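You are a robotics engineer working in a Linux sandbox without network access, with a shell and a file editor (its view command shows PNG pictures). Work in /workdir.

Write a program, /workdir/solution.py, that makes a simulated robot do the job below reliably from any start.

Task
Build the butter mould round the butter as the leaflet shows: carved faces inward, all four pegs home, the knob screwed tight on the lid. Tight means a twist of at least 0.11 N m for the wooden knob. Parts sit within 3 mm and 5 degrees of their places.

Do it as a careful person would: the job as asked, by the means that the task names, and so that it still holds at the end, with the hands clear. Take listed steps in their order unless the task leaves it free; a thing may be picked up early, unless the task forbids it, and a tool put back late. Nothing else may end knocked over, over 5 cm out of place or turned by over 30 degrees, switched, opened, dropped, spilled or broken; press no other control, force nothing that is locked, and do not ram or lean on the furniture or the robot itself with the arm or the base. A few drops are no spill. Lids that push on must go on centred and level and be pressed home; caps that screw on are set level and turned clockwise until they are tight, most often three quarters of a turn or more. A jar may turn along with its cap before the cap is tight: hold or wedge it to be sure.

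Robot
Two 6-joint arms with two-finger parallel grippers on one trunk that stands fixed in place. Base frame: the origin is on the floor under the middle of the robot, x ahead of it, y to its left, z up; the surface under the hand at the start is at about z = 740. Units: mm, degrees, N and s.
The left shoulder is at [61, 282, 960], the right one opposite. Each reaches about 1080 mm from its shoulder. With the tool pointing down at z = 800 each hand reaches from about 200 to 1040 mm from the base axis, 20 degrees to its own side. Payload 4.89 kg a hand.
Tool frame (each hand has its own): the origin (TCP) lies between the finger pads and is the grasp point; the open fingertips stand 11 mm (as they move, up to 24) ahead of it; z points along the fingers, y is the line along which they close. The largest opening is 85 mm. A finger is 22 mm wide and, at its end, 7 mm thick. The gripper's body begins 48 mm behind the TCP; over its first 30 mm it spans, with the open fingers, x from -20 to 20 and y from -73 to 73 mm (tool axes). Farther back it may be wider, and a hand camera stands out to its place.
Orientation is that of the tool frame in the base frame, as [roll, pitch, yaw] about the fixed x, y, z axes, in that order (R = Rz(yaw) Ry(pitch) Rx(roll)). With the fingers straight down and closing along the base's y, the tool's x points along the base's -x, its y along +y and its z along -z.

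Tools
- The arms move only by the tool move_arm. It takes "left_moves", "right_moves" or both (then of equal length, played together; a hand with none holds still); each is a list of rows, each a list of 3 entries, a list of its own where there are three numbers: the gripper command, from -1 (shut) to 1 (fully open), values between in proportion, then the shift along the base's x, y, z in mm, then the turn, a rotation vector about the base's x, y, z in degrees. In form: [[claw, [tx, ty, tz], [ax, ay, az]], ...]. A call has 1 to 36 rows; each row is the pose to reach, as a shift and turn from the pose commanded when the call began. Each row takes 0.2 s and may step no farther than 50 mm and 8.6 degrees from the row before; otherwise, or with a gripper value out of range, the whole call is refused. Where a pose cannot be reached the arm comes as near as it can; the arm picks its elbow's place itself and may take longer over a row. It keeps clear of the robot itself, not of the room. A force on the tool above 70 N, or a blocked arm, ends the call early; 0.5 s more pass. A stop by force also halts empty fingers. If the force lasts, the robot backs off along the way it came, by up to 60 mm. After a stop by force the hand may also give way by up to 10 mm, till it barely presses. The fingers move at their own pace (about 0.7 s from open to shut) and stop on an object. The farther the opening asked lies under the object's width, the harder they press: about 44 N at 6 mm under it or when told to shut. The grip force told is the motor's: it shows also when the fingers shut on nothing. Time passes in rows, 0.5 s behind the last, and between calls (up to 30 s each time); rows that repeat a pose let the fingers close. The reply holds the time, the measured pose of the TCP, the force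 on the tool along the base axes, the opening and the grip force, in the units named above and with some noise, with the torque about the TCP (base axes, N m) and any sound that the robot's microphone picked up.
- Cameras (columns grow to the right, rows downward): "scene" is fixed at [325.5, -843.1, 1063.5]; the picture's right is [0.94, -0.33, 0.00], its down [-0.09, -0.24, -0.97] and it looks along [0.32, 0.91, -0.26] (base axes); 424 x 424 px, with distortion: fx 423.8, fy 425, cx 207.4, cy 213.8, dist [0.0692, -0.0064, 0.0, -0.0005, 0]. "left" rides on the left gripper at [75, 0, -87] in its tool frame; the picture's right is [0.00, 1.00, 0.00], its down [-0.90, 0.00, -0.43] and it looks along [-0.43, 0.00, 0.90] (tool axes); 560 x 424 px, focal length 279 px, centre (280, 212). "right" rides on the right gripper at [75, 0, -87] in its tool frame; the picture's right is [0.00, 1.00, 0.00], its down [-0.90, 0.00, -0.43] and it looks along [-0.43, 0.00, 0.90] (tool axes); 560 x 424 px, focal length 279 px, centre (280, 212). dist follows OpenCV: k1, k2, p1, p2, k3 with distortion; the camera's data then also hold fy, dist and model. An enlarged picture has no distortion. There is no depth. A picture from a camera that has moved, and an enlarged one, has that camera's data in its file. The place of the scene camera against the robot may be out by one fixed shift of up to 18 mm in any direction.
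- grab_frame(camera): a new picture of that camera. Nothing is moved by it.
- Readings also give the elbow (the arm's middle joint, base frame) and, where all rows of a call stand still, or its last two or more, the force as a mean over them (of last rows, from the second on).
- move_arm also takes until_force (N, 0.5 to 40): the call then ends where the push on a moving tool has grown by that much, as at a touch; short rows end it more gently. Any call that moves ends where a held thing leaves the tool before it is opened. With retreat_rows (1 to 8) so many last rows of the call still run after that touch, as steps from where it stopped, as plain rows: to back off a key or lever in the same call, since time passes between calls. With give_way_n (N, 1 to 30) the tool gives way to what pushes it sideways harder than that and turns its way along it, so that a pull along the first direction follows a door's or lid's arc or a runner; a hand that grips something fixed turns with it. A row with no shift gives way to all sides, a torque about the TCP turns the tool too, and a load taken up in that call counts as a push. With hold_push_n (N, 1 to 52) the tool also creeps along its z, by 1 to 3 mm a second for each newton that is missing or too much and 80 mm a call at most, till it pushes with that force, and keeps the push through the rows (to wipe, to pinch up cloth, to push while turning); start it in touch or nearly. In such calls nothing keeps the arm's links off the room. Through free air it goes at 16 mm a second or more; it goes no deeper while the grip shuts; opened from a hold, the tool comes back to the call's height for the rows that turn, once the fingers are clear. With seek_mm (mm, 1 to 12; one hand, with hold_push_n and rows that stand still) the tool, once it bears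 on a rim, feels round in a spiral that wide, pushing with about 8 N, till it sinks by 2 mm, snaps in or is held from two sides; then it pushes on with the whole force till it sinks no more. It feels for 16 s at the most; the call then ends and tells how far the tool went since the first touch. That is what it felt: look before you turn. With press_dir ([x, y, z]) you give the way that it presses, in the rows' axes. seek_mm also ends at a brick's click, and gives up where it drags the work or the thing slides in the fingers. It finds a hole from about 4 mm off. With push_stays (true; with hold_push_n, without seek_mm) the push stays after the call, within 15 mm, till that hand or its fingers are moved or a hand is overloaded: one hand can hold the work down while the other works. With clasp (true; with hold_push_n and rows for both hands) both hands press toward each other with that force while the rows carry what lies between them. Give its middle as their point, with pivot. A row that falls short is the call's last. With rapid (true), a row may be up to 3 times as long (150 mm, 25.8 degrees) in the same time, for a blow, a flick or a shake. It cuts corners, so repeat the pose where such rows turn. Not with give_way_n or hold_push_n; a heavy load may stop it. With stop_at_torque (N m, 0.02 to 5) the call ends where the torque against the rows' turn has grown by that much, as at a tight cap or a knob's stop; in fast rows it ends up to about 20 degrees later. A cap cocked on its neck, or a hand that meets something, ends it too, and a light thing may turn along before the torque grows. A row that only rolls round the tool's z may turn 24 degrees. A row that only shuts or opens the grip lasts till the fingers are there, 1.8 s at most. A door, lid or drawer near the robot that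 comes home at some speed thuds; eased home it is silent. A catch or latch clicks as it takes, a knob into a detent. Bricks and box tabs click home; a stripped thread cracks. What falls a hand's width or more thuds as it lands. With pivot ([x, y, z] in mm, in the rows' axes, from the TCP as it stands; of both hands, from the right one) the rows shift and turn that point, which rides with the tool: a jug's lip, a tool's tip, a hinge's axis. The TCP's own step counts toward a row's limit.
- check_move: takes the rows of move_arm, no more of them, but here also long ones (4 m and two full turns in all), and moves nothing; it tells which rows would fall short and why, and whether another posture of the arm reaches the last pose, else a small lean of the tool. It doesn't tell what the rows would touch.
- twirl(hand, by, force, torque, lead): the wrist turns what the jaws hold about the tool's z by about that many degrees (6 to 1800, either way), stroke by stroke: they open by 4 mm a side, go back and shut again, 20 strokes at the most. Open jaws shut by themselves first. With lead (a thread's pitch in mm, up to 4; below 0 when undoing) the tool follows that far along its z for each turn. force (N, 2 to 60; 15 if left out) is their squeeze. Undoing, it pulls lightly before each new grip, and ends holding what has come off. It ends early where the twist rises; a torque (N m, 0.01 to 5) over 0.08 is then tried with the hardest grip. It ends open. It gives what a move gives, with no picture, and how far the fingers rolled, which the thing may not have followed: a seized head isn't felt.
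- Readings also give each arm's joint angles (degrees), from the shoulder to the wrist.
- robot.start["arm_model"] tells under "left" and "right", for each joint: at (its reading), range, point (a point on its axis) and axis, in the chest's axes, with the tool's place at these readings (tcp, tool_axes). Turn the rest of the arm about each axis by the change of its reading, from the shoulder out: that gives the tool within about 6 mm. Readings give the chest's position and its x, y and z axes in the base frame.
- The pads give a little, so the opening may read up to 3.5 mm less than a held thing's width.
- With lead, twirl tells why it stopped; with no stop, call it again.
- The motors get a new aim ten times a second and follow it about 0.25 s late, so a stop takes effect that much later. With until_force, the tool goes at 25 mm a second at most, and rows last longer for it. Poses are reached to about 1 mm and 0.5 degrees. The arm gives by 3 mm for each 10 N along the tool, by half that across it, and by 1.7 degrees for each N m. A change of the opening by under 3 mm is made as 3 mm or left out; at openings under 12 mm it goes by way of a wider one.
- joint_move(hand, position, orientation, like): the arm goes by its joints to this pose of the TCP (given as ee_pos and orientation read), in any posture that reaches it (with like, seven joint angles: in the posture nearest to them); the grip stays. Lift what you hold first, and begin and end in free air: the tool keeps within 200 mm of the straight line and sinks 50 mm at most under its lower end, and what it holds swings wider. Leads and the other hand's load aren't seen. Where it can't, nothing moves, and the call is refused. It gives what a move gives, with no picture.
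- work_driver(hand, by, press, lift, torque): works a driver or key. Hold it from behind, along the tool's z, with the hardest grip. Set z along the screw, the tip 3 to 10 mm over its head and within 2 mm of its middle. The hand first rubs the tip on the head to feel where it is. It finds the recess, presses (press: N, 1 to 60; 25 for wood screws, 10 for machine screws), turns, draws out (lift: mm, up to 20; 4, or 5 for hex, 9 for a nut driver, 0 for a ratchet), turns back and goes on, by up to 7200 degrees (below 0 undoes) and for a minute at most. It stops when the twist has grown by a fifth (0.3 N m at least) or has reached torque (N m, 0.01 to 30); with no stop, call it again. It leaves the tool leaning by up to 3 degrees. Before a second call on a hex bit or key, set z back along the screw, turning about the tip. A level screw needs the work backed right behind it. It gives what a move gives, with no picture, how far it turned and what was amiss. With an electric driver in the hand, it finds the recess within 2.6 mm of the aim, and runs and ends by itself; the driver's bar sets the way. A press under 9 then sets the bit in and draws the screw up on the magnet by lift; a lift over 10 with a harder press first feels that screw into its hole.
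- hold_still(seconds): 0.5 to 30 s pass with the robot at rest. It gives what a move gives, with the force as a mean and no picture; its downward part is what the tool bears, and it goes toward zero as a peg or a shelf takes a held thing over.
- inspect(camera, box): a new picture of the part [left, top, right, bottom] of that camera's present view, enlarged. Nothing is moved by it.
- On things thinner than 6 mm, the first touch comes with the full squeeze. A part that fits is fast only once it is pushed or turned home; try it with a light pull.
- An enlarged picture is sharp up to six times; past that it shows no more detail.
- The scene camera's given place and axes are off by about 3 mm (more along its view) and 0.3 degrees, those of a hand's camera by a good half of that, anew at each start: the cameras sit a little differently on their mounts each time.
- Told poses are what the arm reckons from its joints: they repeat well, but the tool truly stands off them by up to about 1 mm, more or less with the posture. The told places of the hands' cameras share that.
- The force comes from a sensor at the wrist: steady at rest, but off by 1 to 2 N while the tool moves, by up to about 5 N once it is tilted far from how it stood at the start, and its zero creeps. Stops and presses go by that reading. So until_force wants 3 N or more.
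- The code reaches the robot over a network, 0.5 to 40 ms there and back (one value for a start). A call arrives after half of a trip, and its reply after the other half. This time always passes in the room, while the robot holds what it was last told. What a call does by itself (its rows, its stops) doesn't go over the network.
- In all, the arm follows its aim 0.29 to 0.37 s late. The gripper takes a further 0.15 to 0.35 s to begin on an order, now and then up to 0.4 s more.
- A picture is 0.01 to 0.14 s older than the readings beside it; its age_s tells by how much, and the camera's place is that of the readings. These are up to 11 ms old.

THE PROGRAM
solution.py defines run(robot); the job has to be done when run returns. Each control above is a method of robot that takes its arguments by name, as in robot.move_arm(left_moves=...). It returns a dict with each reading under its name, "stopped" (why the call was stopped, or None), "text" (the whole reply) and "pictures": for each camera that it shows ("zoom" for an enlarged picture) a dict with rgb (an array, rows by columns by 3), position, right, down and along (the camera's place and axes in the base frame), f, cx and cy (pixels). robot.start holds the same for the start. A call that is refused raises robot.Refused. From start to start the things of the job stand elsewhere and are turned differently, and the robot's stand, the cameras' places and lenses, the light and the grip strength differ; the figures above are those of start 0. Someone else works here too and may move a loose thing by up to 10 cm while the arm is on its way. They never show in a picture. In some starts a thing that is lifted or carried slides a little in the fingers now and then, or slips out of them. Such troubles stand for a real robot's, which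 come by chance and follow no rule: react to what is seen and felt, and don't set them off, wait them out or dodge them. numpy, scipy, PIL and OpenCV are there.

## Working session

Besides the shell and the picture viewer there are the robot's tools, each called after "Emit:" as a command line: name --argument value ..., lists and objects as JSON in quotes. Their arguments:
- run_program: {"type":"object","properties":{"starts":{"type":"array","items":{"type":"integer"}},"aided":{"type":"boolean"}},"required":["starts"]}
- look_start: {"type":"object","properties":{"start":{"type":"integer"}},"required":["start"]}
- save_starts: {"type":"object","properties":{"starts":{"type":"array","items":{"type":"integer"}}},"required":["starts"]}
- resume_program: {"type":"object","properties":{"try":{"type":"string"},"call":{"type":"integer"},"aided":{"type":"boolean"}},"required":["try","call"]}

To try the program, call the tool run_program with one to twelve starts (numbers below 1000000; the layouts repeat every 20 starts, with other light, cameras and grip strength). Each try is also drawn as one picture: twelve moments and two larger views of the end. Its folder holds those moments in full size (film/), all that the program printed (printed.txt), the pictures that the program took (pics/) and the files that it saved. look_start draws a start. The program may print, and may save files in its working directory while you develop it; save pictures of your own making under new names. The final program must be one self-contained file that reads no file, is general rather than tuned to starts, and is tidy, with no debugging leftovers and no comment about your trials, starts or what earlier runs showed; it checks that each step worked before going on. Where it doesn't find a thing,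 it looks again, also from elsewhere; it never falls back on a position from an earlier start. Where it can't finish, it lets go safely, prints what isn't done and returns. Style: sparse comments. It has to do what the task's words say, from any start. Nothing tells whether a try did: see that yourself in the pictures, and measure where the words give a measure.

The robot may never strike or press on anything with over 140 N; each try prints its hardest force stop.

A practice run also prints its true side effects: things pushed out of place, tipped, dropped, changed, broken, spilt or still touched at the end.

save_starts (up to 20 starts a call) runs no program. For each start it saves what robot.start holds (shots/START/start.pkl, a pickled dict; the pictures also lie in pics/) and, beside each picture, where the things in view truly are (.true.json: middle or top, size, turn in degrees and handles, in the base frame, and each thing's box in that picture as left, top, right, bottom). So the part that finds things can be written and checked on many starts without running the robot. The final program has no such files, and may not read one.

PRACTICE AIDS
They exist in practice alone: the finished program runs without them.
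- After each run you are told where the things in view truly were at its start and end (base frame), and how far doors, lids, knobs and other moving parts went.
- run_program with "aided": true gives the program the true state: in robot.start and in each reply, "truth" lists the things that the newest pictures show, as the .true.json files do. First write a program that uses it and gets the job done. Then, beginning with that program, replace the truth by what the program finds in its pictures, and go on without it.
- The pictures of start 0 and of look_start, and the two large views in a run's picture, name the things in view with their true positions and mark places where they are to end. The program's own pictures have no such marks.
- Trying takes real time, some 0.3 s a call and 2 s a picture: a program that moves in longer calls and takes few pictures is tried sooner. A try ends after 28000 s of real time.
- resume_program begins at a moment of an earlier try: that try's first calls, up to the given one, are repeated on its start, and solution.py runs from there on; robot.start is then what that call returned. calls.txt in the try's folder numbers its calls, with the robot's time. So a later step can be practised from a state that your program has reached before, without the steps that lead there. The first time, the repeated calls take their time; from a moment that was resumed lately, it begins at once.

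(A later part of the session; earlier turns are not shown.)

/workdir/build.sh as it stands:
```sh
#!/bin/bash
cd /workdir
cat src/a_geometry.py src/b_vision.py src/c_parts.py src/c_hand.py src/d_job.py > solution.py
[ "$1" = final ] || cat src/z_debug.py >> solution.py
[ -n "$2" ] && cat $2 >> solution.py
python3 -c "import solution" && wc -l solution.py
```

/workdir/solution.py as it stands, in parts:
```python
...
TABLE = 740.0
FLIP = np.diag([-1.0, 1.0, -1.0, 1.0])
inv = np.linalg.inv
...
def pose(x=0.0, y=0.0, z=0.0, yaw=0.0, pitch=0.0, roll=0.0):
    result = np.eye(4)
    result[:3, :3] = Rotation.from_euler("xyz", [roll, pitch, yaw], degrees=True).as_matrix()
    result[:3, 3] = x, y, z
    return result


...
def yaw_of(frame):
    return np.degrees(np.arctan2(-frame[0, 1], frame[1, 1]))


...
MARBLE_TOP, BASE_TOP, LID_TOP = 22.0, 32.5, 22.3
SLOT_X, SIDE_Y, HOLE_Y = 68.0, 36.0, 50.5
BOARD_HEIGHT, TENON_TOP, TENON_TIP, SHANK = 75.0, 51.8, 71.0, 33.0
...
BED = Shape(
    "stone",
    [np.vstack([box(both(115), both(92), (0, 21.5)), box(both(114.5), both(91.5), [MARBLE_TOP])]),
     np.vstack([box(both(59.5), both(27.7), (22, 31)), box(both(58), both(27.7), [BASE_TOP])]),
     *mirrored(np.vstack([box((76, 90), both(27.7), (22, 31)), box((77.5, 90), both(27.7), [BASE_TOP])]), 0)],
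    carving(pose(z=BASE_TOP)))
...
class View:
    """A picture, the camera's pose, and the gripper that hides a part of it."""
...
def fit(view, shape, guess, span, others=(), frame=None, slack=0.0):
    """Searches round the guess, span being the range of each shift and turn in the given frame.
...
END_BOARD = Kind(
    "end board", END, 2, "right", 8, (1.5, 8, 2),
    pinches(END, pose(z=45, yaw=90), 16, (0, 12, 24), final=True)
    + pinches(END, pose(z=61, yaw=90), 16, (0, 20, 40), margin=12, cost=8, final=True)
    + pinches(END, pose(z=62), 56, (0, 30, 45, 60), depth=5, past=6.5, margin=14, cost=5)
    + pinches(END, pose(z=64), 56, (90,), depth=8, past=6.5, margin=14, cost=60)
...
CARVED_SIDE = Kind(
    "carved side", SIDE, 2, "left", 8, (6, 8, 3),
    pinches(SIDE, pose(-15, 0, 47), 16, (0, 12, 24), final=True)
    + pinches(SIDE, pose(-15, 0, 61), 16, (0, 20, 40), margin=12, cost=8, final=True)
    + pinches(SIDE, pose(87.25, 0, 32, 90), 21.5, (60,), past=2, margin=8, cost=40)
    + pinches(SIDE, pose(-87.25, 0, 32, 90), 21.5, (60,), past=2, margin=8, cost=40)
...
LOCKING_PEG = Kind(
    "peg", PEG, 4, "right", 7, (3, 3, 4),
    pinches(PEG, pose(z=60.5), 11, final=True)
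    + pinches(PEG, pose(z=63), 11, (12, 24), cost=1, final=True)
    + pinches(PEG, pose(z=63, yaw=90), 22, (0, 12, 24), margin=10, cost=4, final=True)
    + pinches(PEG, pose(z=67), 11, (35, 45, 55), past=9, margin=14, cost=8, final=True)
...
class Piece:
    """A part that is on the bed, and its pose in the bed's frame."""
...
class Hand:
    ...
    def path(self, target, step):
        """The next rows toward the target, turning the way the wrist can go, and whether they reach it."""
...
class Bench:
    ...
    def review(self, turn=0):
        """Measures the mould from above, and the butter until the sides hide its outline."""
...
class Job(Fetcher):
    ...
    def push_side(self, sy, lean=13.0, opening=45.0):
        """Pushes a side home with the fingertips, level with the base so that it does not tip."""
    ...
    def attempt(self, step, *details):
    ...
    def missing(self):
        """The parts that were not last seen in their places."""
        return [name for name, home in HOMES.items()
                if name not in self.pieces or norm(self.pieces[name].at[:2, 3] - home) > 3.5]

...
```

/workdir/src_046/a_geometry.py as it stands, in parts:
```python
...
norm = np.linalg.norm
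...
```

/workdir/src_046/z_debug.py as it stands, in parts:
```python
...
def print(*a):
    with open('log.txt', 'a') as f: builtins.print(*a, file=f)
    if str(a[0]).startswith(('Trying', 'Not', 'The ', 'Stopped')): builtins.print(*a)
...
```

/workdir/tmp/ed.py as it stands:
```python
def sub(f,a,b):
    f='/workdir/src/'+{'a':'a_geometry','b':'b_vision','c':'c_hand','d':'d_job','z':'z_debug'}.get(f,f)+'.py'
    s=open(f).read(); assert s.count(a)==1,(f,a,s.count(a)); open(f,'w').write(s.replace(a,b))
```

```bash
cd /workdir; cat > tmp/rep169.py <<'E'
import sys, json, glob, numpy as np
sys.path.insert(0,'/workdir'); sys.dont_write_bytecode=True
from PIL import Image
import solution as S
from solution import *
d='runs/071_start169/pics/'
def load(n):
    j=json.load(open(d+n+'.json')); j['rgb']=np.array(Image.open(d+n+'.png').convert('RGB'))
    return j
lens=None
def view(n,width=85):
    p=load(n)
    cam=np.eye(4); cam[:3,:3]=np.column_stack([p[a] for a in ('right','down','along')]); cam[:3,3]=p['position']
    L=np.eye(4); L[:3,:3]=np.column_stack([(0,1,0),(-0.9026,0,-0.4303),(-0.4303,0,0.9026)]); L[:3,3]=(75,0,-87)
    return View(p,np.eye(4),cam@np.linalg.inv(L)@FLIP,width)
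for flip in (0,180):
  bed0=pose(434,10,TABLE,44+flip)
  if flip: break
  pcs={}
  for sx in (1,-1): pcs['end %+d'%sx]=Piece(END_BOARD,pose(SLOT_X*sx,0,MARBLE_TOP))
  for sy in (1,-1): pcs['side %+d'%sy]=Piece(CARVED_SIDE,pose(0,SIDE_Y*sy,MARBLE_TOP,0 if sy>0 else 180))
  for sx in (1,-1):
    for sy in (1,-1): pcs['peg %+d %+d'%(sx,sy)]=Piece(LOCKING_PEG,pose(SLOT_X*sx,HOLE_Y*sy,MARBLE_TOP+TENON_TOP-SHANK))
  for n in ('327_right','352_right','354_right','392_right','406_right','419_right'):
    v=view(n)
    obs=lambda but,bed:[(p.kind.shape,bed@p.at) for p in pcs.values() if p is not but]
    f=fit(v,BED,bed0,(4,4,0,0,0,2),obs(None,bed0)); bed=f.at
    print(n,'bed',round(f.score,2),bed[:2,3].round(1),round(yaw_of(bed),1),'cam',v.camera[:3,3].round())
    for name,p in pcs.items():
        if name.startswith('peg'):
            out=[]
            for mult in (1,3):
                g=fit(v,p.kind.shape,bed@p.at,p.kind.play*mult,obs(p,bed))
                o=(inv(bed)@g.at)
                out.append('%.2f n%d %s %.1f'%(g.score,g.count,(o[:2,3]-p.at[:2,3]).round(1),yaw_of(o)))
            print('   ',name,' | '.join(out))
E
python3 tmp/rep169.py; grep -n "grab_frame" runs/071_start169/calls.txt | tail -12; ls runs/071_start169/pics/*_right.png | tail -12
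```

```text
327_right bed 0.6 [432.   11.3] 43.8 cam [ 425. -280. 1169.]
    peg +1 +1 0.00 n0 [ 0. -0.] -0.0 | 0.00 n0 [ 0. -0.] -0.0
    peg +1 -1 0.89 n75 [-0.6 -0.5] 0.6 | 0.89 n75 [-0.7 -0.6] 1.1
    peg -1 +1 0.00 n0 [ 0. -0.] -0.0 | 0.00 n0 [ 0. -0.] -0.0
    peg -1 -1 0.93 n67 [-1.2 -0.7] 0.4 | 0.93 n67 [-1.2 -0.7] 0.9
352_right bed 0.65 [431.9  11.2] 43.7 cam [ 425. -280. 1168.]
    peg +1 +1 0.00 n0 [0. 0.] 0.0 | 0.00 n0 [0. 0.] 0.0
    peg +1 -1 0.89 n75 [-0.5 -0.4] 0.6 | 0.89 n75 [-0.5 -0.4] 0.9
    peg -1 +1 0.00 n0 [-0.  0.] 0.0 | 0.00 n0 [-0.  0.] 0.0
    peg -1 -1 0.93 n67 [-1.  -0.7] 0.6 | 0.93 n67 [-1.1 -0.8] 1.5
354_right bed 0.8 [430.6  10.3] 44.3 cam [ 625. -280. 1168.]
    peg +1 +1 0.00 n0 [0. 0.] -0.0 | 0.00 n0 [0. 0.] -0.0
    peg +1 -1 0.00 n0 [0. 0.] -0.0 | 0.00 n0 [0. 0.] -0.0
    peg -1 +1 0.00 n0 [0. 0.] -0.0 | 0.00 n0 [0. 0.] -0.0
    peg -1 -1 0.00 n0 [0. 0.] -0.0 | 0.00 n0 [0. 0.] -0.0
392_right bed 0.44 [432.4   8.2] 43.9 cam [ 379.  -42. 1043.]
    peg +1 +1 0.85 n47 [ 1.9 -0.2] 0.0 | 0.85 n48 [ 2.1 -0.2] -0.2
    peg +1 -1 0.87 n52 [-0.1 -1.6] -1.0 | 0.87 n52 [-0.1 -1.7] -2.1
    peg -1 +1 0.88 n50 [1.3 3.8] -0.4 | 0.87 n53 [1.4 3.8] -0.6
    peg -1 -1 0.94 n33 [-1.2  1.3] -0.6 | 0.96 n32 [-1.3  1.3] -1.7
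406_right bed 0.46 [432.4   8.1] 43.9 cam [ 379.  -43. 1044.]
    peg +1 +1 0.90 n46 [ 1.7 -1.1] 0.2 | 0.90 n46 [ 1.8 -1. ] 0.3
    peg +1 -1 0.86 n51 [-0.1 -1.5] -0.1 | 0.88 n51 [-0.1 -1.6] -0.7
    peg -1 +1 0.95 n34 [1.5 0.1] -0.5 | 0.96 n34 [1.6 0.2] -1.4
    peg -1 -1 0.94 n34 [-0.5 -0.9] -0.3 | 0.94 n34 [-0.5 -0.9] -0.6
419_right bed 0.44 [432.3   8.2] 43.8 cam [ 379.  -43. 1043.]
    peg +1 +1 0.90 n49 [1.2 0.7] 0.0 | 0.90 n49 [1.2 0.6] 0.3
    peg +1 -1 0.86 n48 [0.4 0.1] -0.6 | 0.86 n48 [0.4 0. ] -1.0
    peg -1 +1 0.95 n35 [1.  1.1] -0.5 | 0.95 n35 [1.1 1.1] -1.5
    peg -1 -1 0.93 n33 [-0.4  0.3] -0.3 | 0.94 n33 [-0.5  0.3] -0.5
260:260 437.2 s grab_frame
272:272 456.8 s grab_frame
281:281 472.4 s grab_frame
284:284 476.9 s grab_frame
297:297 503.3 s grab_frame
304:304 515.3 s grab_frame
307:307 520.1 s grab_frame
309:309 522.7 s grab_frame
322:322 547.3 s grab_frame
343:343 756.3 s grab_frame
356:356 780.6 s grab_frame
369:369 805.1 s grab_frame
runs/071_start169/pics/301_right.png
runs/071_start169/pics/314_right.png
runs/071_start169/pics/324_right.png
runs/071_start169/pics/327_right.png
runs/071_start169/pics/341_right.png
runs/071_start169/pics/349_right.png
runs/071_start169/pics/352_right.png
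runs/071_start169/pics/354_right.png
runs/071_start169/pics/368_right.png
runs/071_start169/pics/392_right.png
runs/071_start169/pics/406_right.png
runs/071_start169/pics/419_right.png
```

```bash
cd /workdir; cat tmp/ed.py; python3 - <<'E'
import sys; sys.path.insert(0,'tmp'); sys.dont_write_bytecode=True
from ed import sub
sub('d','''                self.push_side(sy, lean=20, opening=20)

''','''                self.push_side(sy, lean=20, opening=20)

    def check_result(self):
        """Looks again from another side if a part seems out of place."""
        if self.missing():
            self.review(90)

''')
sub('d','''        self.attempt(self.square_up)
''','''        self.attempt(self.square_up)
        self.attempt(self.check_result)
''')
E
./build.sh final; rm -rf __pycache__; diff tmp/final_048.py solution.py; cp solution.py tmp/final_072.py
```

```text
def sub(f,a,b):
    f='/workdir/src/'+{'a':'a_geometry','b':'b_vision','c':'c_hand','d':'d_job','z':'z_debug'}.get(f,f)+'.py'
    s=open(f).read(); assert s.count(a)==1,(f,a,s.count(a)); open(f,'w').write(s.replace(a,b))
1793 solution.py
1735a1736,1740
>     def check_result(self):
>         """Looks again from another side if a part seems out of place."""
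>         if self.missing():
>             self.review(90)
> 
1761a1767
>         self.attempt(self.check_result)
```

Emit:
run_program --starts '[169,178,179,180,181,182,183,184,185,186,187,188]' --aided false

```text
start 169: the program ran to its end; ended at 938 s after 432 calls; force stops 0; side effects: none; picture: runs/072_start169/film.png
truly, at the start (base frame, mm): marble bed middle [434.0, 10.0, 756.0], turned 44.0 degrees; end board middle [503.0, -271.0, 785.0], turned 16.0 degrees; carved side middle [613.0, 315.0, 785.0], turned -88.0 degrees; end board middle [557.0, -255.0, 785.0], turned 16.0 degrees; carved side middle [669.0, 317.0, 785.0], turned -88.0 degrees; locking peg middle [641.0, -140.0, 785.0], turned -77.0 degrees; locking peg middle [652.0, -187.0, 785.0], turned -77.0 degrees; locking peg middle [663.0, -234.0, 785.0], turned -77.0 degrees; locking peg middle [674.0, -280.0, 785.0], turned -77.0 degrees; cold butter middle [488.0, 280.0, 771.0], turned -104.0 degrees; mould lid middle [634.0, -463.0, 757.0], turned -122.0 degrees; wooden knob middle [850.0, -396.0, 759.0], turned -132.0 degrees; peg block middle [658.0, -210.0, 760.0], turned -77.0 degrees; long draining stand middle [641.0, 316.0, 750.0], turned -88.0 degrees; short draining stand middle [530.0, -263.0, 750.0], turned -74.0 degrees; blue dish middle [488.0, 280.0, 746.0], turned -104.0 degrees
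truly, at the end (base frame, mm): marble bed middle [434.0, 10.0, 756.0], turned 44.0 degrees; end board middle [482.0, 57.0, 800.0], turned 44.0 degrees; carved side middle [409.0, 36.0, 800.0], turned 44.0 degrees; end board middle [385.0, -37.0, 800.0], turned 44.0 degrees; carved side middle [458.0, -16.0, 800.0], turned -136.0 degrees; locking peg middle [448.0, 94.0, 819.0], turned 44.0 degrees; locking peg middle [419.0, -74.0, 819.0], turned 43.0 degrees; locking peg middle [518.0, 21.0, 819.0], turned 44.0 degrees; locking peg middle [350.0, -1.0, 819.0], turned 44.0 degrees; cold butter middle [434.0, 10.0, 800.0], turned -136.0 degrees; mould lid middle [434.0, 10.0, 844.0], turned -136.0 degrees; wooden knob middle [434.0, 10.0, 869.0], turned -89.0 degrees; blue dish middle [488.0, 280.0, 746.0], turned -104.0 degrees; short draining stand middle [530.0, -263.0, 750.0], turned -74.0 degrees; long draining stand middle [641.0, 316.0, 750.0], turned -88.0 degrees
Trying again: the peg slipped out of the fingers
The mould is built.

start 178: the program ran to its end; ended at 804 s after 375 calls; force stops 0; side effects: none; picture: runs/072_start178/film.png
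truly, at the start (base frame, mm): marble bed middle [474.0, -6.0, 756.0], turned 94.0 degrees; end board middle [466.0, -265.0, 785.0], turned 24.0 degrees; carved side middle [593.0, 234.0, 785.0], turned -89.0 degrees; end board middle [517.0, -242.0, 785.0], turned 24.0 degrees; carved side middle [649.0, 235.0, 785.0], turned -89.0 degrees; locking peg middle [640.0, -103.0, 785.0], turned -100.0 degrees; locking peg middle [632.0, -150.0, 785.0], turned -100.0 degrees; locking peg middle [624.0, -198.0, 785.0], turned -100.0 degrees; locking peg middle [616.0, -245.0, 785.0], turned -100.0 degrees; cold butter middle [459.0, 258.0, 771.0], turned -84.0 degrees; mould lid middle [691.0, -422.0, 757.0], turned 133.0 degrees; wooden knob middle [703.0, -232.0, 759.0], turned -86.0 degrees; long draining stand middle [621.0, 235.0, 750.0], turned -89.0 degrees; peg block middle [628.0, -174.0, 760.0], turned -100.0 degrees; short draining stand middle [491.0, -253.0, 750.0], turned -66.0 degrees; blue dish middle [459.0, 258.0, 746.0], turned -84.0 degrees
truly, at the end (base frame, mm): marble bed middle [474.0, -6.0, 756.0], turned 94.0 degrees; end board middle [478.0, -74.0, 800.0], turned 94.0 degrees; carved side middle [438.0, -8.0, 800.0], turned 94.0 degrees; end board middle [469.0, 62.0, 800.0], turned 94.0 degrees; carved side middle [510.0, -4.0, 800.0], turned -86.0 degrees; locking peg middle [529.0, -71.0, 819.0], turned -86.0 degrees; locking peg middle [418.0, 59.0, 819.0], turned -86.0 degrees; locking peg middle [428.0, -77.0, 819.0], turned -86.0 degrees; locking peg middle [519.0, 65.0, 819.0], turned -86.0 degrees; cold butter middle [474.0, -6.0, 800.0], turned -86.0 degrees; mould lid middle [474.0, -6.0, 844.0], turned -86.0 degrees; wooden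 knob middle [474.0, -6.0, 869.0], turned -52.0 degrees; blue dish middle [459.0, 258.0, 746.0], turned -84.0 degrees; short draining stand middle [491.0, -253.0, 750.0], turned -66.0 degrees
The mould is built.

start 179: the program ran to its end; ended at 833 s after 377 calls; force stops 0; side effects: none; picture: runs/072_start179/film.png
truly, at the start (base frame, mm): marble bed middle [596.0, 3.0, 756.0], turned 126.0 degrees; end board middle [477.0, -258.0, 785.0], turned 19.0 degrees; carved side middle [648.0, 265.0, 785.0], turned -90.0 degrees; end board middle [530.0, -240.0, 785.0], turned 19.0 degrees; carved side middle [704.0, 265.0, 785.0], turned -90.0 degrees; locking peg middle [637.0, -190.0, 785.0], turned -97.0 degrees; locking peg middle [631.0, -237.0, 785.0], turned -97.0 degrees; locking peg middle [625.0, -285.0, 785.0], turned -97.0 degrees; locking peg middle [620.0, -333.0, 785.0], turned -97.0 degrees; cold butter middle [530.0, 256.0, 771.0], turned -83.0 degrees; mould lid middle [493.0, -421.0, 757.0], turned 0.0 degrees; wooden knob middle [698.0, -201.0, 759.0], turned 94.0 degrees; long draining stand middle [676.0, 265.0, 750.0], turned -90.0 degrees; blue dish middle [530.0, 256.0, 746.0], turned -83.0 degrees; peg block middle [628.0, -261.0, 760.0], turned -97.0 degrees; short draining stand middle [504.0, -249.0, 750.0], turned -71.0 degrees
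truly, at the end (base frame, mm): marble bed middle [596.0, 3.0, 756.0], turned 126.0 degrees; end board middle [636.0, -51.0, 800.0], turned 125.0 degrees; carved side middle [567.0, -17.0, 800.0], turned 126.0 degrees; end board middle [557.0, 59.0, 800.0], turned 125.0 degrees; carved side middle [626.0, 24.0, 800.0], turned -54.0 degrees; locking peg middle [594.0, -81.0, 819.0], turned 125.0 degrees; locking peg middle [598.0, 88.0, 819.0], turned 125.0 degrees; locking peg middle [515.0, 30.0, 819.0], turned 125.0 degrees; locking peg middle [677.0, -22.0, 819.0], turned 126.0 degrees; cold butter middle [596.0, 3.0, 800.0], turned -55.0 degrees; mould lid middle [596.0, 4.0, 844.0], turned -54.0 degrees; wooden knob middle [596.0, 4.0, 869.0], turned 131.0 degrees; short draining stand middle [504.0, -249.0, 750.0], turned -71.0 degrees; blue dish middle [530.0, 256.0, 746.0], turned -83.0 degrees; peg block middle [628.0, -261.0, 760.0], turned -97.0 degrees
The mould is built.

start 180: the program ran to its end; ended at 836 s after 383 calls; force stops 0; side effects: none; picture: runs/072_start180/film.png
truly, at the start (base frame, mm): marble bed middle [653.0, 62.0, 756.0], turned 68.0 degrees; end board middle [535.0, -211.0, 785.0], turned -21.0 degrees; carved side middle [724.0, 331.0, 785.0], turned -99.0 degrees; end board middle [587.0, -232.0, 785.0], turned -21.0 degrees; carved side middle [780.0, 322.0, 785.0], turned -99.0 degrees; locking peg middle [713.0, -171.0, 785.0], turned -91.0 degrees; locking peg middle [712.0, -219.0, 785.0], turned -91.0 degrees; locking peg middle [711.0, -267.0, 785.0], turned -91.0 degrees; locking peg middle [710.0, -315.0, 785.0], turned -91.0 degrees; cold butter middle [537.0, 343.0, 771.0],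 turned -115.0 degrees; mould lid middle [452.0, -344.0, 757.0], turned -17.0 degrees; wooden knob middle [843.0, -272.0, 759.0], turned -132.0 degrees; long draining stand middle [752.0, 326.0, 750.0], turned -99.0 degrees; blue dish middle [537.0, 343.0, 746.0], turned -115.0 degrees; short draining stand middle [561.0, -221.0, 750.0], turned -111.0 degrees; peg block middle [712.0, -243.0, 760.0], turned -91.0 degrees
truly, at the end (base frame, mm): marble bed middle [653.0, 62.0, 756.0], turned 68.0 degrees; end board middle [626.0, 0.0, 800.0], turned -113.0 degrees; carved side middle [619.0, 77.0, 800.0], turned 68.0 degrees; end board middle [678.0, 125.0, 800.0], turned -113.0 degrees; carved side middle [686.0, 48.0, 800.0], turned -112.0 degrees; locking peg middle [580.0, 19.0, 819.0], turned -113.0 degrees; locking peg middle [631.0, 145.0, 819.0], turned -113.0 degrees; locking peg middle [725.0, 105.0, 819.0], turned 67.0 degrees; locking peg middle [673.0, -20.0, 819.0], turned 67.0 degrees; cold butter middle [652.0, 62.0, 800.0], turned -112.0 degrees; mould lid middle [652.0, 63.0, 844.0], turned 67.0 degrees; wooden knob middle [652.0, 63.0, 869.0], turned -95.0 degrees; blue dish middle [537.0, 343.0, 746.0], turned -115.0 degrees
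The mould is built.

start 181: the program ran to its end; ended at 1081 s after 497 calls; force stops 0; side effects: none; picture: runs/072_start181/film.png
truly, at the start (base frame, mm): marble bed middle [517.0, 21.0, 756.0], turned -31.0 degrees; end board middle [442.0, -235.0, 785.0], turned -26.0 degrees; carved side middle [622.0, 318.0, 785.0], turned -103.0 degrees; end board middle [493.0, -259.0, 785.0], turned -26.0 degrees; carved side middle [676.0, 305.0, 785.0], turned -103.0 degrees; locking peg middle [669.0, -195.0, 785.0], turned -98.0 degrees; locking peg middle [663.0, -243.0, 785.0], turned -98.0 degrees; locking peg middle [657.0, -290.0, 785.0], turned -98.0 degrees; locking peg middle [650.0, -338.0, 785.0], turned -98.0 degrees; cold butter middle [440.0, 276.0, 771.0], turned -107.0 degrees; mould lid middle [523.0, -446.0, 757.0], turned 9.0 degrees; wooden knob middle [745.0, -230.0, 759.0], turned 72.0 degrees; long draining stand middle [649.0, 311.0, 750.0], turned -103.0 degrees; peg block middle [660.0, -266.0, 760.0], turned -98.0 degrees; leaflet middle [855.0, 113.0, 873.0], turned -95.0 degrees; blue dish middle [440.0, 276.0, 746.0], turned -107.0 degrees
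truly, at the end (base frame, mm): marble bed middle [517.0, 21.0, 756.0], turned -31.0 degrees; end board middle [459.0, 56.0, 800.0], turned -31.0 degrees; carved side middle [498.0, -10.0, 800.0], turned 149.0 degrees; end board middle [575.0, -15.0, 800.0], turned 149.0 degrees; carved side middle [536.0, 51.0, 800.0], turned -31.0 degrees; locking peg middle [433.0, 12.0, 820.0], turned 148.0 degrees; locking peg middle [486.0, 99.0, 820.0], turned 149.0 degrees; locking peg middle [549.0, -58.0, 820.0], turned -32.0 degrees; locking peg middle [602.0, 28.0, 820.0], turned 148.0 degrees; cold butter middle [517.0, 21.0, 800.0], turned 149.0 degrees; mould lid middle [519.0, 20.0, 844.0], turned -32.0 degrees; wooden knob middle [519.0, 20.0, 869.0], turned 108.0 degrees; blue dish middle [442.0, 274.0, 746.0], turned -106.0 degrees; short draining stand middle [467.0, -247.0, 750.0], turned -116.0 degrees; long draining stand middle [649.0, 311.0, 750.0], turned -103.0 degrees
Trying again: the end board slipped out of the fingers
Trying again: the end board slipped out of the fingers
Trying again: the butter slipped out of the fingers
Trying again: the knob slipped out of the fingers
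The mould is built.

start 182: the program ran to its end; ended at 799 s after 382 calls; force stops 0; side effects: none; picture: runs/072_start182/film.png
truly, at the start (base frame, mm): marble bed middle [726.0, 20.0, 756.0], turned 172.0 degrees; end board middle [614.0, -246.0, 785.0], turned -23.0 degrees; carved side middle [718.0, 310.0, 785.0], turned -96.0 degrees; end board middle [666.0, -267.0, 785.0], turned -23.0 degrees; carved side middle [774.0, 304.0, 785.0], turned -96.0 degrees; locking peg middle [810.0, -136.0, 785.0], turned -90.0 degrees; locking peg middle [810.0, -184.0, 785.0], turned -90.0 degrees; locking peg middle [809.0, -232.0, 785.0], turned -90.0 degrees; locking peg middle [809.0, -280.0, 785.0], turned -90.0 degrees; cold butter middle [616.0, 227.0, 771.0], turned -96.0 degrees; mould lid middle [841.0, -431.0, 757.0], turned 90.0 degrees; wooden knob middle [663.0, -479.0, 759.0], turned 74.0 degrees; short draining stand middle [640.0, -256.0, 750.0], turned -113.0 degrees; blue dish middle [616.0, 227.0, 746.0], turned -96.0 degrees; long draining stand middle [746.0, 307.0, 750.0], turned -96.0 degrees; peg block middle [810.0, -208.0, 760.0], turned -90.0 degrees
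truly, at the end (base frame, mm): marble bed middle [726.0, 20.0, 756.0], turned 172.0 degrees; end board middle [794.0, 11.0, 800.0], turned -8.0 degrees; carved side middle [721.0, -16.0, 800.0], turned 172.0 degrees; end board middle [659.0, 30.0, 800.0], turned -8.0 degrees; carved side middle [732.0, 56.0, 800.0], turned -8.0 degrees; locking peg middle [652.0, -20.0, 819.0], turned 172.0 degrees; locking peg middle [786.0, -40.0, 819.0], turned 172.0 degrees; locking peg middle [666.0, 80.0, 819.0], turned 172.0 degrees; locking peg middle [801.0, 61.0, 819.0], turned -9.0 degrees; mould lid middle [726.0, 20.0, 844.0], turned 172.0 degrees; wooden knob middle [726.0, 20.0, 869.0], turned 126.0 degrees
The mould is built.

start 183: the program ran to its end; ended at 771 s after 373 calls; force stops 0; side effects: none; picture: runs/072_start183/film.png
truly, at the start (base frame, mm): marble bed middle [602.0, -17.0, 756.0], turned 11.0 degrees; end board middle [638.0, -227.0, 785.0], turned -17.0 degrees; carved side middle [694.0, 296.0, 785.0], turned -79.0 degrees; end board middle [691.0, -243.0, 785.0], turned -17.0 degrees; carved side middle [749.0, 307.0, 785.0], turned -79.0 degrees; locking peg middle [766.0, -179.0, 785.0], turned -90.0 degrees; locking peg middle [766.0, -227.0, 785.0], turned -90.0 degrees; locking peg middle [765.0, -275.0, 785.0], turned -90.0 degrees; locking peg middle [765.0, -323.0, 785.0], turned -90.0 degrees; cold butter middle [561.0, 194.0, 771.0], turned -88.0 degrees; mould lid middle [542.0, -242.0, 757.0], turned 71.0 degrees; wooden knob middle [566.0, -412.0, 759.0], turned -86.0 degrees; blue dish middle [561.0, 194.0, 746.0], turned -88.0 degrees; short draining stand middle [665.0, -235.0, 750.0],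 turned -107.0 degrees; peg block middle [766.0, -251.0, 760.0], turned -90.0 degrees; long draining stand middle [722.0, 302.0, 750.0], turned -79.0 degrees
truly, at the end (base frame, mm): marble bed middle [602.0, -17.0, 756.0], turned 11.0 degrees; end board middle [536.0, -30.0, 800.0], turned 11.0 degrees; carved side middle [596.0, 19.0, 800.0], turned 11.0 degrees; end board middle [669.0, -3.0, 800.0], turned 11.0 degrees; carved side middle [609.0, -52.0, 800.0], turned -169.0 degrees; locking peg middle [526.0, 20.0, 819.0], turned -169.0 degrees; locking peg middle [678.0, -53.0, 819.0], turned -169.0 degrees; locking peg middle [545.0, -80.0, 819.0], turned 11.0 degrees; locking peg middle [659.0, 47.0, 819.0], turned 11.0 degrees; cold butter middle [603.0, -17.0, 800.0], turned 12.0 degrees; mould lid middle [602.0, -16.0, 844.0], turned 11.0 degrees; wooden knob middle [602.0, -16.0, 869.0], turned -75.0 degrees
The mould is built.

start 184: the program ran to its end; ended at 772 s after 374 calls; force stops 0; side effects: none; picture: runs/072_start184/film.png
truly, at the start (base frame, mm): marble bed middle [553.0, 5.0, 756.0], turned -29.0 degrees; end board middle [442.0, -236.0, 785.0], turned 0.0 degrees; carved side middle [598.0, 272.0, 785.0], turned -110.0 degrees; end board middle [498.0, -236.0, 785.0], turned 0.0 degrees; carved side middle [651.0, 254.0, 785.0], turned -110.0 degrees; locking peg middle [706.0, -183.0, 785.0], turned -88.0 degrees; locking peg middle [707.0, -231.0, 785.0], turned -88.0 degrees; locking peg middle [708.0, -279.0, 785.0], turned -88.0 degrees; locking peg middle [710.0, -327.0, 785.0], turned -88.0 degrees; cold butter middle [409.0, 250.0, 771.0], turned -78.0 degrees; mould lid middle [551.0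, -387.0, 757.0], turned -11.0 degrees; wooden knob middle [757.0, -484.0, 759.0], turned 177.0 degrees; long draining stand middle [625.0, 263.0, 750.0], turned -110.0 degrees; peg block middle [708.0, -255.0, 760.0], turned -88.0 degrees; blue dish middle [409.0, 250.0, 746.0], turned -78.0 degrees; short draining stand middle [470.0, -236.0, 750.0], turned -90.0 degrees
truly, at the end (base frame, mm): marble bed middle [553.0, 5.0, 756.0], turned -29.0 degrees; end board middle [612.0, -28.0, 800.0], turned -29.0 degrees; carved side middle [535.0, -27.0, 800.0], turned 151.0 degrees; end board middle [493.0, 37.0, 800.0], turned -29.0 degrees; carved side middle [570.0, 36.0, 800.0], turned -29.0 degrees; locking peg middle [469.0, -7.0, 819.0], turned 151.0 degrees; locking peg middle [636.0, 16.0, 819.0], turned 151.0 degrees; locking peg middle [587.0, -73.0, 819.0], turned -29.0 degrees; locking peg middle [518.0, 82.0, 819.0], turned -29.0 degrees; cold butter middle [554.0, 5.0, 800.0], turned -29.0 degrees; mould lid middle [553.0, 4.0, 844.0], turned -29.0 degrees; wooden knob middle [553.0, 4.0, 869.0], turned -123.0 degrees; blue dish middle [409.0, 250.0, 746.0], turned -78.0 degrees; short draining stand middle [470.0, -236.0, 750.0], turned -90.0 degrees
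The mould is built.

start 185: the program ran to its end; ended at 892 s after 415 calls; force stops 0; side effects: none; picture: runs/072_start185/film.png
truly, at the start (base frame, mm): marble bed middle [707.0, 112.0, 756.0], turned -12.0 degrees; end board middle [532.0, -132.0, 785.0], turned -12.0 degrees; carved side middle [728.0, 417.0, 785.0], turned -86.0 degrees; end board middle [587.0, -143.0, 785.0], turned -12.0 degrees; carved side middle [784.0, 421.0, 785.0], turned -86.0 degrees; locking peg middle [788.0, -85.0, 785.0], turned -96.0 degrees; locking peg middle [782.0, -133.0, 785.0], turned -96.0 degrees; locking peg middle [777.0, -180.0, 785.0], turned -96.0 degrees; locking peg middle [772.0, -228.0, 785.0], turned -96.0 degrees; cold butter middle [628.0, 381.0, 771.0], turned -88.0 degrees; mould lid middle [681.0, -313.0, 757.0], turned 0.0 degrees; wooden knob middle [553.0, -255.0, 759.0], turned -122.0 degrees; blue dish middle [628.0, 381.0, 746.0], turned -88.0 degrees; short draining stand middle [559.0, -137.0, 750.0], turned -102.0 degrees; long draining stand middle [756.0, 419.0, 750.0], turned -86.0 degrees; peg block middle [780.0, -156.0, 760.0], turned -96.0 degrees
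truly, at the end (base frame, mm): marble bed middle [707.0, 112.0, 756.0], turned -12.0 degrees; end board middle [774.0, 97.0, 800.0], turned -13.0 degrees; carved side middle [716.0, 146.0, 800.0], turned -12.0 degrees; end board middle [641.0, 125.0, 800.0], turned -12.0 degrees; carved side middle [700.0, 76.0, 800.0], turned 168.0 degrees; locking peg middle [631.0, 76.0, 819.0], turned 168.0 degrees; locking peg middle [652.0, 175.0, 819.0], turned 168.0 degrees; locking peg middle [785.0, 147.0, 820.0], turned 167.0 degrees; locking peg middle [763.0, 47.0, 820.0], turned 167.0 degrees; cold butter middle [708.0, 111.0, 800.0], turned 168.0 degrees; mould lid middle [709.0, 110.0, 844.0], turned -12.0 degrees; wooden knob middle [709.0, 110.0, 869.0], turned -104.0 degrees; blue dish middle [628.0, 381.0, 746.0], turned -88.0 degrees
The mould is built.

start 186: the program ran to its end; ended at 807 s after 374 calls; force stops 0; side effects: none; picture: runs/072_start186/film.png
truly, at the start (base frame, mm): marble bed middle [580.0, 10.0, 756.0], turned -26.0 degrees; end board middle [531.0, -275.0, 785.0], turned 25.0 degrees; carved side middle [655.0, 279.0, 785.0], turned -97.0 degrees; end board middle [581.0, -251.0, 785.0], turned 25.0 degrees; carved side middle [711.0, 272.0, 785.0], turned -97.0 degrees; locking peg middle [667.0, -194.0, 785.0], turned -87.0 degrees; locking peg middle [669.0, -242.0, 785.0], turned -87.0 degrees; locking peg middle [672.0, -290.0, 785.0], turned -87.0 degrees; locking peg middle [674.0, -338.0, 785.0], turned -87.0 degrees; cold butter middle [486.0, 252.0, 771.0], turned -121.0 degrees; mould lid middle [861.0, -370.0, 757.0], turned -38.0 degrees; wooden knob middle [596.0, -490.0, 759.0],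 turned 48.0 degrees; peg block middle [670.0, -266.0, 760.0], turned -87.0 degrees; short draining stand middle [556.0, -263.0, 750.0], turned -65.0 degrees; blue dish middle [486.0, 252.0, 746.0], turned -121.0 degrees; long draining stand middle [683.0, 276.0, 750.0], turned -97.0 degrees
truly, at the end (base frame, mm): marble bed middle [580.0, 10.0, 756.0], turned -26.0 degrees; end board middle [519.0, 38.0, 800.0], turned 154.0 degrees; carved side middle [565.0, -23.0, 800.0], turned 154.0 degrees; end board middle [642.0, -20.0, 800.0], turned 154.0 degrees; carved side middle [597.0, 41.0, 800.0], turned -26.0 degrees; locking peg middle [497.0, -7.0, 819.0], turned 154.0 degrees; locking peg middle [664.0, 25.0, 819.0], turned 154.0 degrees; locking peg middle [620.0, -66.0, 819.0], turned -26.0 degrees; locking peg middle [541.0, 84.0, 819.0], turned 154.0 degrees; cold butter middle [581.0, 10.0, 800.0], turned 155.0 degrees; mould lid middle [581.0, 9.0, 844.0], turned -25.0 degrees; wooden knob middle [581.0, 9.0, 869.0], turned 112.0 degrees; blue dish middle [486.0, 252.0, 746.0], turned -121.0 degrees; short draining stand middle [556.0, -263.0, 750.0], turned -65.0 degrees
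The mould is built.

start 187: the program ran to its end; ended at 805 s after 380 calls; force stops 0; side effects: none; picture: runs/072_start187/film.png
truly, at the start (base frame, mm): marble bed middle [528.0, -32.0, 756.0], turned -174.0 degrees; end board middle [488.0, -270.0, 785.0], turned -13.0 degrees; carved side middle [661.0, 198.0, 785.0], turned -88.0 degrees; end board middle [543.0, -283.0, 785.0], turned -13.0 degrees; carved side middle [717.0, 200.0, 785.0], turned -88.0 degrees; locking peg middle [633.0, -284.0, 785.0], turned -80.0 degrees; locking peg middle [642.0, -331.0, 785.0], turned -80.0 degrees; locking peg middle [650.0, -378.0, 785.0], turned -80.0 degrees; locking peg middle [658.0, -425.0, 785.0], turned -80.0 degrees; cold butter middle [558.0, 223.0, 771.0], turned -90.0 degrees; mould lid middle [778.0, -528.0, 757.0], turned -44.0 degrees; wooden knob middle [806.0, -207.0, 759.0], turned -54.0 degrees; peg block middle [646.0, -355.0, 760.0], turned -80.0 degrees; long draining stand middle [689.0, 199.0, 750.0], turned -88.0 degrees; blue dish middle [558.0, 223.0, 746.0], turned -90.0 degrees; short draining stand middle [516.0, -276.0, 750.0], turned -103.0 degrees
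truly, at the end (base frame, mm): marble bed middle [528.0, -32.0, 756.0], turned -174.0 degrees; end board middle [460.0, -38.0, 800.0], turned 5.0 degrees; carved side middle [525.0, 5.0, 800.0], turned 6.0 degrees; end board middle [596.0, -25.0, 800.0], turned 5.0 degrees; carved side middle [531.0, -67.0, 800.0], turned -174.0 degrees; locking peg middle [600.0, -75.0, 819.0], turned 5.0 degrees; locking peg middle [465.0, -88.0, 819.0], turned 5.0 degrees; locking peg middle [591.0, 26.0, 819.0], turned 5.0 degrees; locking peg middle [456.0, 13.0, 819.0], turned 5.0 degrees; cold butter middle [528.0, -31.0, 800.0], turned 5.0 degrees; mould lid middle [528.0, -31.0, 844.0], turned 6.0 degrees; wooden knob middle [528.0, -31.0, 869.0], turned -18.0 degrees; short draining stand middle [516.0, -276.0, 750.0], turned -103.0 degrees; peg block middle [646.0, -355.0, 760.0], turned -80.0 degrees
The mould is built.

start 188: the program ran to its end; ended at 776 s after 370 calls; force stops 0; side effects: none; picture: runs/072_start188/film.png
truly, at the start (base frame, mm): marble bed middle [481.0, 9.0, 756.0], turned -37.0 degrees; end board middle [535.0, -260.0, 785.0], turned -2.0 degrees; carved side middle [644.0, 306.0, 785.0], turned -100.0 degrees; end board middle [591.0, -262.0, 785.0], turned -2.0 degrees; carved side middle [699.0, 296.0, 785.0], turned -100.0 degrees; locking peg middle [681.0, -212.0, 785.0], turned -90.0 degrees; locking peg middle [681.0, -260.0, 785.0], turned -90.0 degrees; locking peg middle [681.0, -308.0, 785.0], turned -90.0 degrees; locking peg middle [681.0, -356.0, 785.0], turned -90.0 degrees; cold butter middle [512.0, 298.0, 771.0], turned -95.0 degrees; mould lid middle [394.0, -277.0, 757.0], turned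 -24.0 degrees; wooden knob middle [798.0, -265.0, 759.0], turned -79.0 degrees; long draining stand middle [672.0, 301.0, 750.0], turned -100.0 degrees; peg block middle [681.0, -284.0, 760.0], turned -90.0 degrees; short draining stand middle [563.0, -261.0, 750.0], turned -92.0 degrees; blue dish middle [512.0, 298.0, 746.0], turned -95.0 degrees
truly, at the end (base frame, mm): marble bed middle [481.0, 9.0, 756.0], turned -37.0 degrees; end board middle [426.0, 49.0, 800.0], turned -37.0 degrees; carved side middle [459.0, -21.0, 800.0], turned 143.0 degrees; end board middle [535.0, -33.0, 800.0], turned -37.0 degrees; carved side middle [503.0, 37.0, 800.0], turned -37.0 degrees; locking peg middle [566.0, 7.0, 820.0], turned 143.0 degrees; locking peg middle [457.0, 90.0, 819.0], turned 143.0 degrees; locking peg middle [396.0, 9.0, 819.0], turned -37.0 degrees; locking peg middle [505.0, -74.0, 820.0], turned -37.0 degrees; cold butter middle [480.0, 10.0, 800.0], turned 143.0 degrees; mould lid middle [482.0, 7.0, 844.0], turned -37.0 degrees; wooden knob middle [482.0, 7.0, 869.0], turned -56.0 degrees; blue dish middle [512.0, 298.0, 746.0], turned -95.0 degrees; short draining stand middle [563.0, -261.0, 750.0], turned -92.0 degrees
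The mould is built.
```

```bash
cd /workdir; cat > tmp/chk72.py <<'E'
import numpy as np
D={169:((434,10,44),[(482,57,44),(385,-37,44)],[(409,36,44),(458,-16,-136)],[(448,94,44),(419,-74,43),(518,21,44),(350,-1,44)],[(434,10,-136),(434,10,-136)]),
178:((474,-6,94),[(478,-74,94),(469,62,94)],[(438,-8,94),(510,-4,-86)],[(529,-71,-86),(418,59,-86),(428,-77,-86),(519,65,-86)],[(474,-6,-86),(474,-6,-86)]),
179:((596,3,126),[(636,-51,125),(557,59,125)],[(567,-17,126),(626,24,-54)],[(594,-81,125),(598,88,125),(515,30,125),(677,-22,126)],[(596,3,-55),(596,4,-54)]),
180:((653,62,68),[(626,0,-113),(678,125,-113)],[(619,77,68),(686,48,-112)],[(580,19,-113),(631,145,-113),(725,105,67),(673,-20,67)],[(652,62,-112),(652,63,67)]),
181:((517,21,-31),[(459,56,-31),(575,-15,149)],[(498,-10,149),(536,51,-31)],[(433,12,148),(486,99,149),(549,-58,-32),(602,28,148)],[(517,21,149),(519,20,-32)]),
182:((726,20,172),[(794,11,-8),(659,30,-8)],[(721,-16,172),(732,56,-8)],[(652,-20,172),(786,-40,172),(666,80,172),(801,61,-9)],[(726,20,172)]),
183:((602,-17,11),[(536,-30,11),(669,-3,11)],[(596,19,11),(609,-52,-169)],[(526,20,-169),(678,-53,-169),(545,-80,11),(659,47,11)],[(603,-17,12),(602,-16,11)]),
184:((553,5,-29),[(612,-28,-29),(493,37,-29)],[(535,-27,151),(570,36,-29)],[(469,-7,151),(636,16,151),(587,-73,-29),(518,82,-29)],[(554,5,-29),(553,4,-29)]),
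185:((707,112,-12),[(774,97,-13),(641,125,-12)],[(716,146,-12),(700,76,168)],[(631,76,168),(652,175,168),(785,147,167),(763,47,167)],[(708,111,168),(709,110,-12)]),
186:((580,10,-26),[(519,38,154),(642,-20,154)],[(565,-23,154),(597,41,-26)],[(497,-7,154),(664,25,154),(620,-66,-26),(541,84,154)],[(581,10,155),(581,9,-25)]),
187:((528,-32,-174),[(460,-38,5),(596,-25,5)],[(525,5,6),(531,-67,-174)],[(600,-75,5),(465,-88,5),(591,26,5),(456,13,5)],[(528,-31,5),(528,-31,6)]),
188:((481,9,-37),[(426,49,-37),(535,-33,-37)],[(459,-21,143),(503,37,-37)],[(566,7,143),(457,90,143),(396,9,-37),(505,-74,-37)],[(480,10,143),(482,7,-37)])}
for s,(b,ends,sides,pegs,mid) in D.items():
    a=np.radians(b[2]); R=np.array([[np.cos(a),np.sin(a)],[-np.sin(a),np.cos(a)]])
    worst=0; wy=0; faces=[]
    for L,h in ((ends,(68,0)),(sides,(0,36)),(pegs,(68,50.5)),(mid,(0,0))):
        for p in L:
            q=R@(np.array(p[:2])-b[:2]); worst=max(worst,np.linalg.norm(np.abs(q)-h)); wy=max(wy,abs((p[2]-b[2]+90)%180-90))
            if L is sides: faces.append(int(round(np.sign(q[1])*np.cos(np.radians(p[2]-b[2])))))
    print(s,round(worst,1),wy,faces,'lid',q.round(1))
E
python3 tmp/chk72.py; ls shots | head -30; f=$(ls shots/5/pics/*true.json shots/*/pics/*true.json 2>/dev/null | head -1); head -c 700 $f; echo; ls tmp/*probe*; cat build.sh; awk '{print $1,$2,$4}' runs/072_start185/calls.txt | tail -130 | tr '\n' ';'
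```

```text
169 1.2 1 [1, 1] lid [0. 0.]
178 1.1 0 [1, 1] lid [0. 0.]
179 1.7 1 [1, 1] lid [ 0.8 -0.6]
180 1.9 1 [1, 1] lid [0.6 1.3]
181 2.2 1 [1, 1] lid [2.2 0.2]
182 1.0 1 [1, 1] lid [0. 0.]
183 1.5 1 [1, 1] lid [0.2 1. ]
184 1.3 0 [1, 1] lid [ 0.5 -0.9]
185 2.8 1 [1, 1] lid [ 2.4 -1.5]
186 1.8 1 [1, 1] lid [ 1.3 -0.5]
187 2.1 1 [1, 1] lid [-0.1 -1. ]
188 2.2 0 [1, 1] lid [ 2. -1.]
0
1
10
11
12
121
13
14
15
16
17
18
19
2
20
21
22
23
24
25
26
27
28
29
3
30
31
32
33
34
{"time_s": 0.0, "things": [{"name": "marble bed", "centre": [653.0, 62.0, 756.0], "size": [230.0, 184.0, 32.0], "yaw": 68.0, "tilt": 0, "foot_top_z": [740.0, 772.0], "box": [55, 111, 224, 265]}, {"name": "end board", "centre": [535.0, -211.0, 785.0], "size": [16.0, 142.0, 75.0], "yaw": -21.0, "tilt": 0, "foot_top_z": [748.0, 823.0]}, {"name": "carved side", "centre": [724.0, 331.0, 785.0], "size": [196.0, 16.0, 75.0], "yaw": -99.0, "tilt": 0, "foot_top_z": [748.0, 823.0], "box": [241, 222, 372, 271]}, {"name": "end board", "centre": [587.0, -232.0, 785.0], "size": [16.0, 142.0, 75.0], "yaw": -21.0, "tilt": 0, "foot_top_z": [748.0, 823.0]}, {"name": "carved side", "centre": [780.0, 322.0, 785
tmp/x_probe.py
tmp/x_probe2.py
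tmp/x_probe3.py
tmp/x_probe4.py
tmp/x_probe5.in
tmp/x_probe5.py
#!/bin/bash
cd /workdir
cat src/a_geometry.py src/b_vision.py src/c_parts.py src/c_hand.py src/d_job.py > solution.py
[ "$1" = final ] || cat src/z_debug.py >> solution.py
[ -n "$2" ] && cat $2 >> solution.py
python3 -c "import solution" && wc -l solution.py
286 471.9 grab_frame;287 475.4 move_arm;288 475.4 grab_frame;289 478.9 move_arm;290 478.9 grab_frame;291 491.9 move_arm;292 495.8 move_arm;293 495.8 grab_frame;294 499.3 move_arm;295 499.3 grab_frame;296 502.8 move_arm;297 502.8 grab_frame;298 506.4 move_arm;299 506.4 grab_frame;300 519.5 move_arm;301 519.6 grab_frame;302 523.4 move_arm;303 525.0 move_arm;304 525.0 inspect;305 526.4 move_arm;306 528.1 move_arm;307 529.4 move_arm;308 530.6 move_arm;309 531.9 move_arm;310 535.1 move_arm;311 536.3 move_arm;312 536.3 grab_frame;313 537.8 move_arm;314 542.1 move_arm;315 545.6 move_arm;316 546.9 move_arm;317 547.9 move_arm;318 549.0 move_arm;319 550.7 move_arm;320 552.0 move_arm;321 552.0 grab_frame;322 553.6 move_arm;323 556.9 move_arm;324 556.9 grab_frame;325 559.6 move_arm;326 566.1 move_arm;327 567.3 move_arm;328 567.4 inspect;329 569.1 move_arm;330 570.4 move_arm;331 572.5 move_arm;332 574.6 move_arm;333 575.8 move_arm;334 577.3 move_arm;335 580.1 move_arm;336 581.5 move_arm;337 581.6 grab_frame;338 583.0 move_arm;339 585.7 move_arm;340 590.1 move_arm;341 591.4 move_arm;342 592.6 move_arm;343 594.1 move_arm;344 594.1 grab_frame;345 595.8 move_arm;346 599.0 move_arm;347 599.0 grab_frame;348 600.6 move_arm;349 606.9 move_arm;350 608.2 move_arm;351 608.2 inspect;352 609.9 move_arm;353 611.2 move_arm;354 612.8 move_arm;355 614.3 move_arm;356 615.5 move_arm;357 617.0 move_arm;358 619.5 move_arm;359 620.7 move_arm;360 620.7 grab_frame;361 622.1 move_arm;362 624.4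 move_arm;363 627.3 move_arm;364 635.3 twirl;365 636.1 move_arm;366 640.2 move_arm;367 695.5 twirl;368 696.3 move_arm;369 697.4 move_arm;370 752.7 twirl;371 753.6 move_arm;372 754.6 move_arm;373 807.0 twirl;374 807.9 move_arm;375 809.3 move_arm;376 822.7 twirl;377 823.6 move_arm;378 824.6 move_arm;379 825.7 move_arm;380 827.1 move_arm;381 828.4 move_arm;382 828.4 grab_frame;383 830.2 move_arm;384 833.7 move_arm;385 835.3 move_arm;386 839.0 move_arm;387 841.1 move_arm;388 842.0 move_arm;389 843.0 move_arm;390 844.7 move_arm;391 845.5 move_arm;392 847.0 move_arm;393 850.5 move_arm;394 851.7 move_arm;395 851.7 grab_frame;396 853.5 move_arm;397 857.8 move_arm;398 861.5 move_arm;399 863.7 move_arm;400 863.7 grab_frame;401 865.4 move_arm;402 868.9 move_arm;403 870.5 move_arm;404 874.2 move_arm;405 876.3 move_arm;406 877.1 move_arm;407 878.2 move_arm;408 879.8 move_arm;409 880.7 move_arm;410 882.1 move_arm;411 885.6 move_arm;412 886.9 move_arm;413 886.9 grab_frame;414 888.6 move_arm;415 892.0 move_arm;
```

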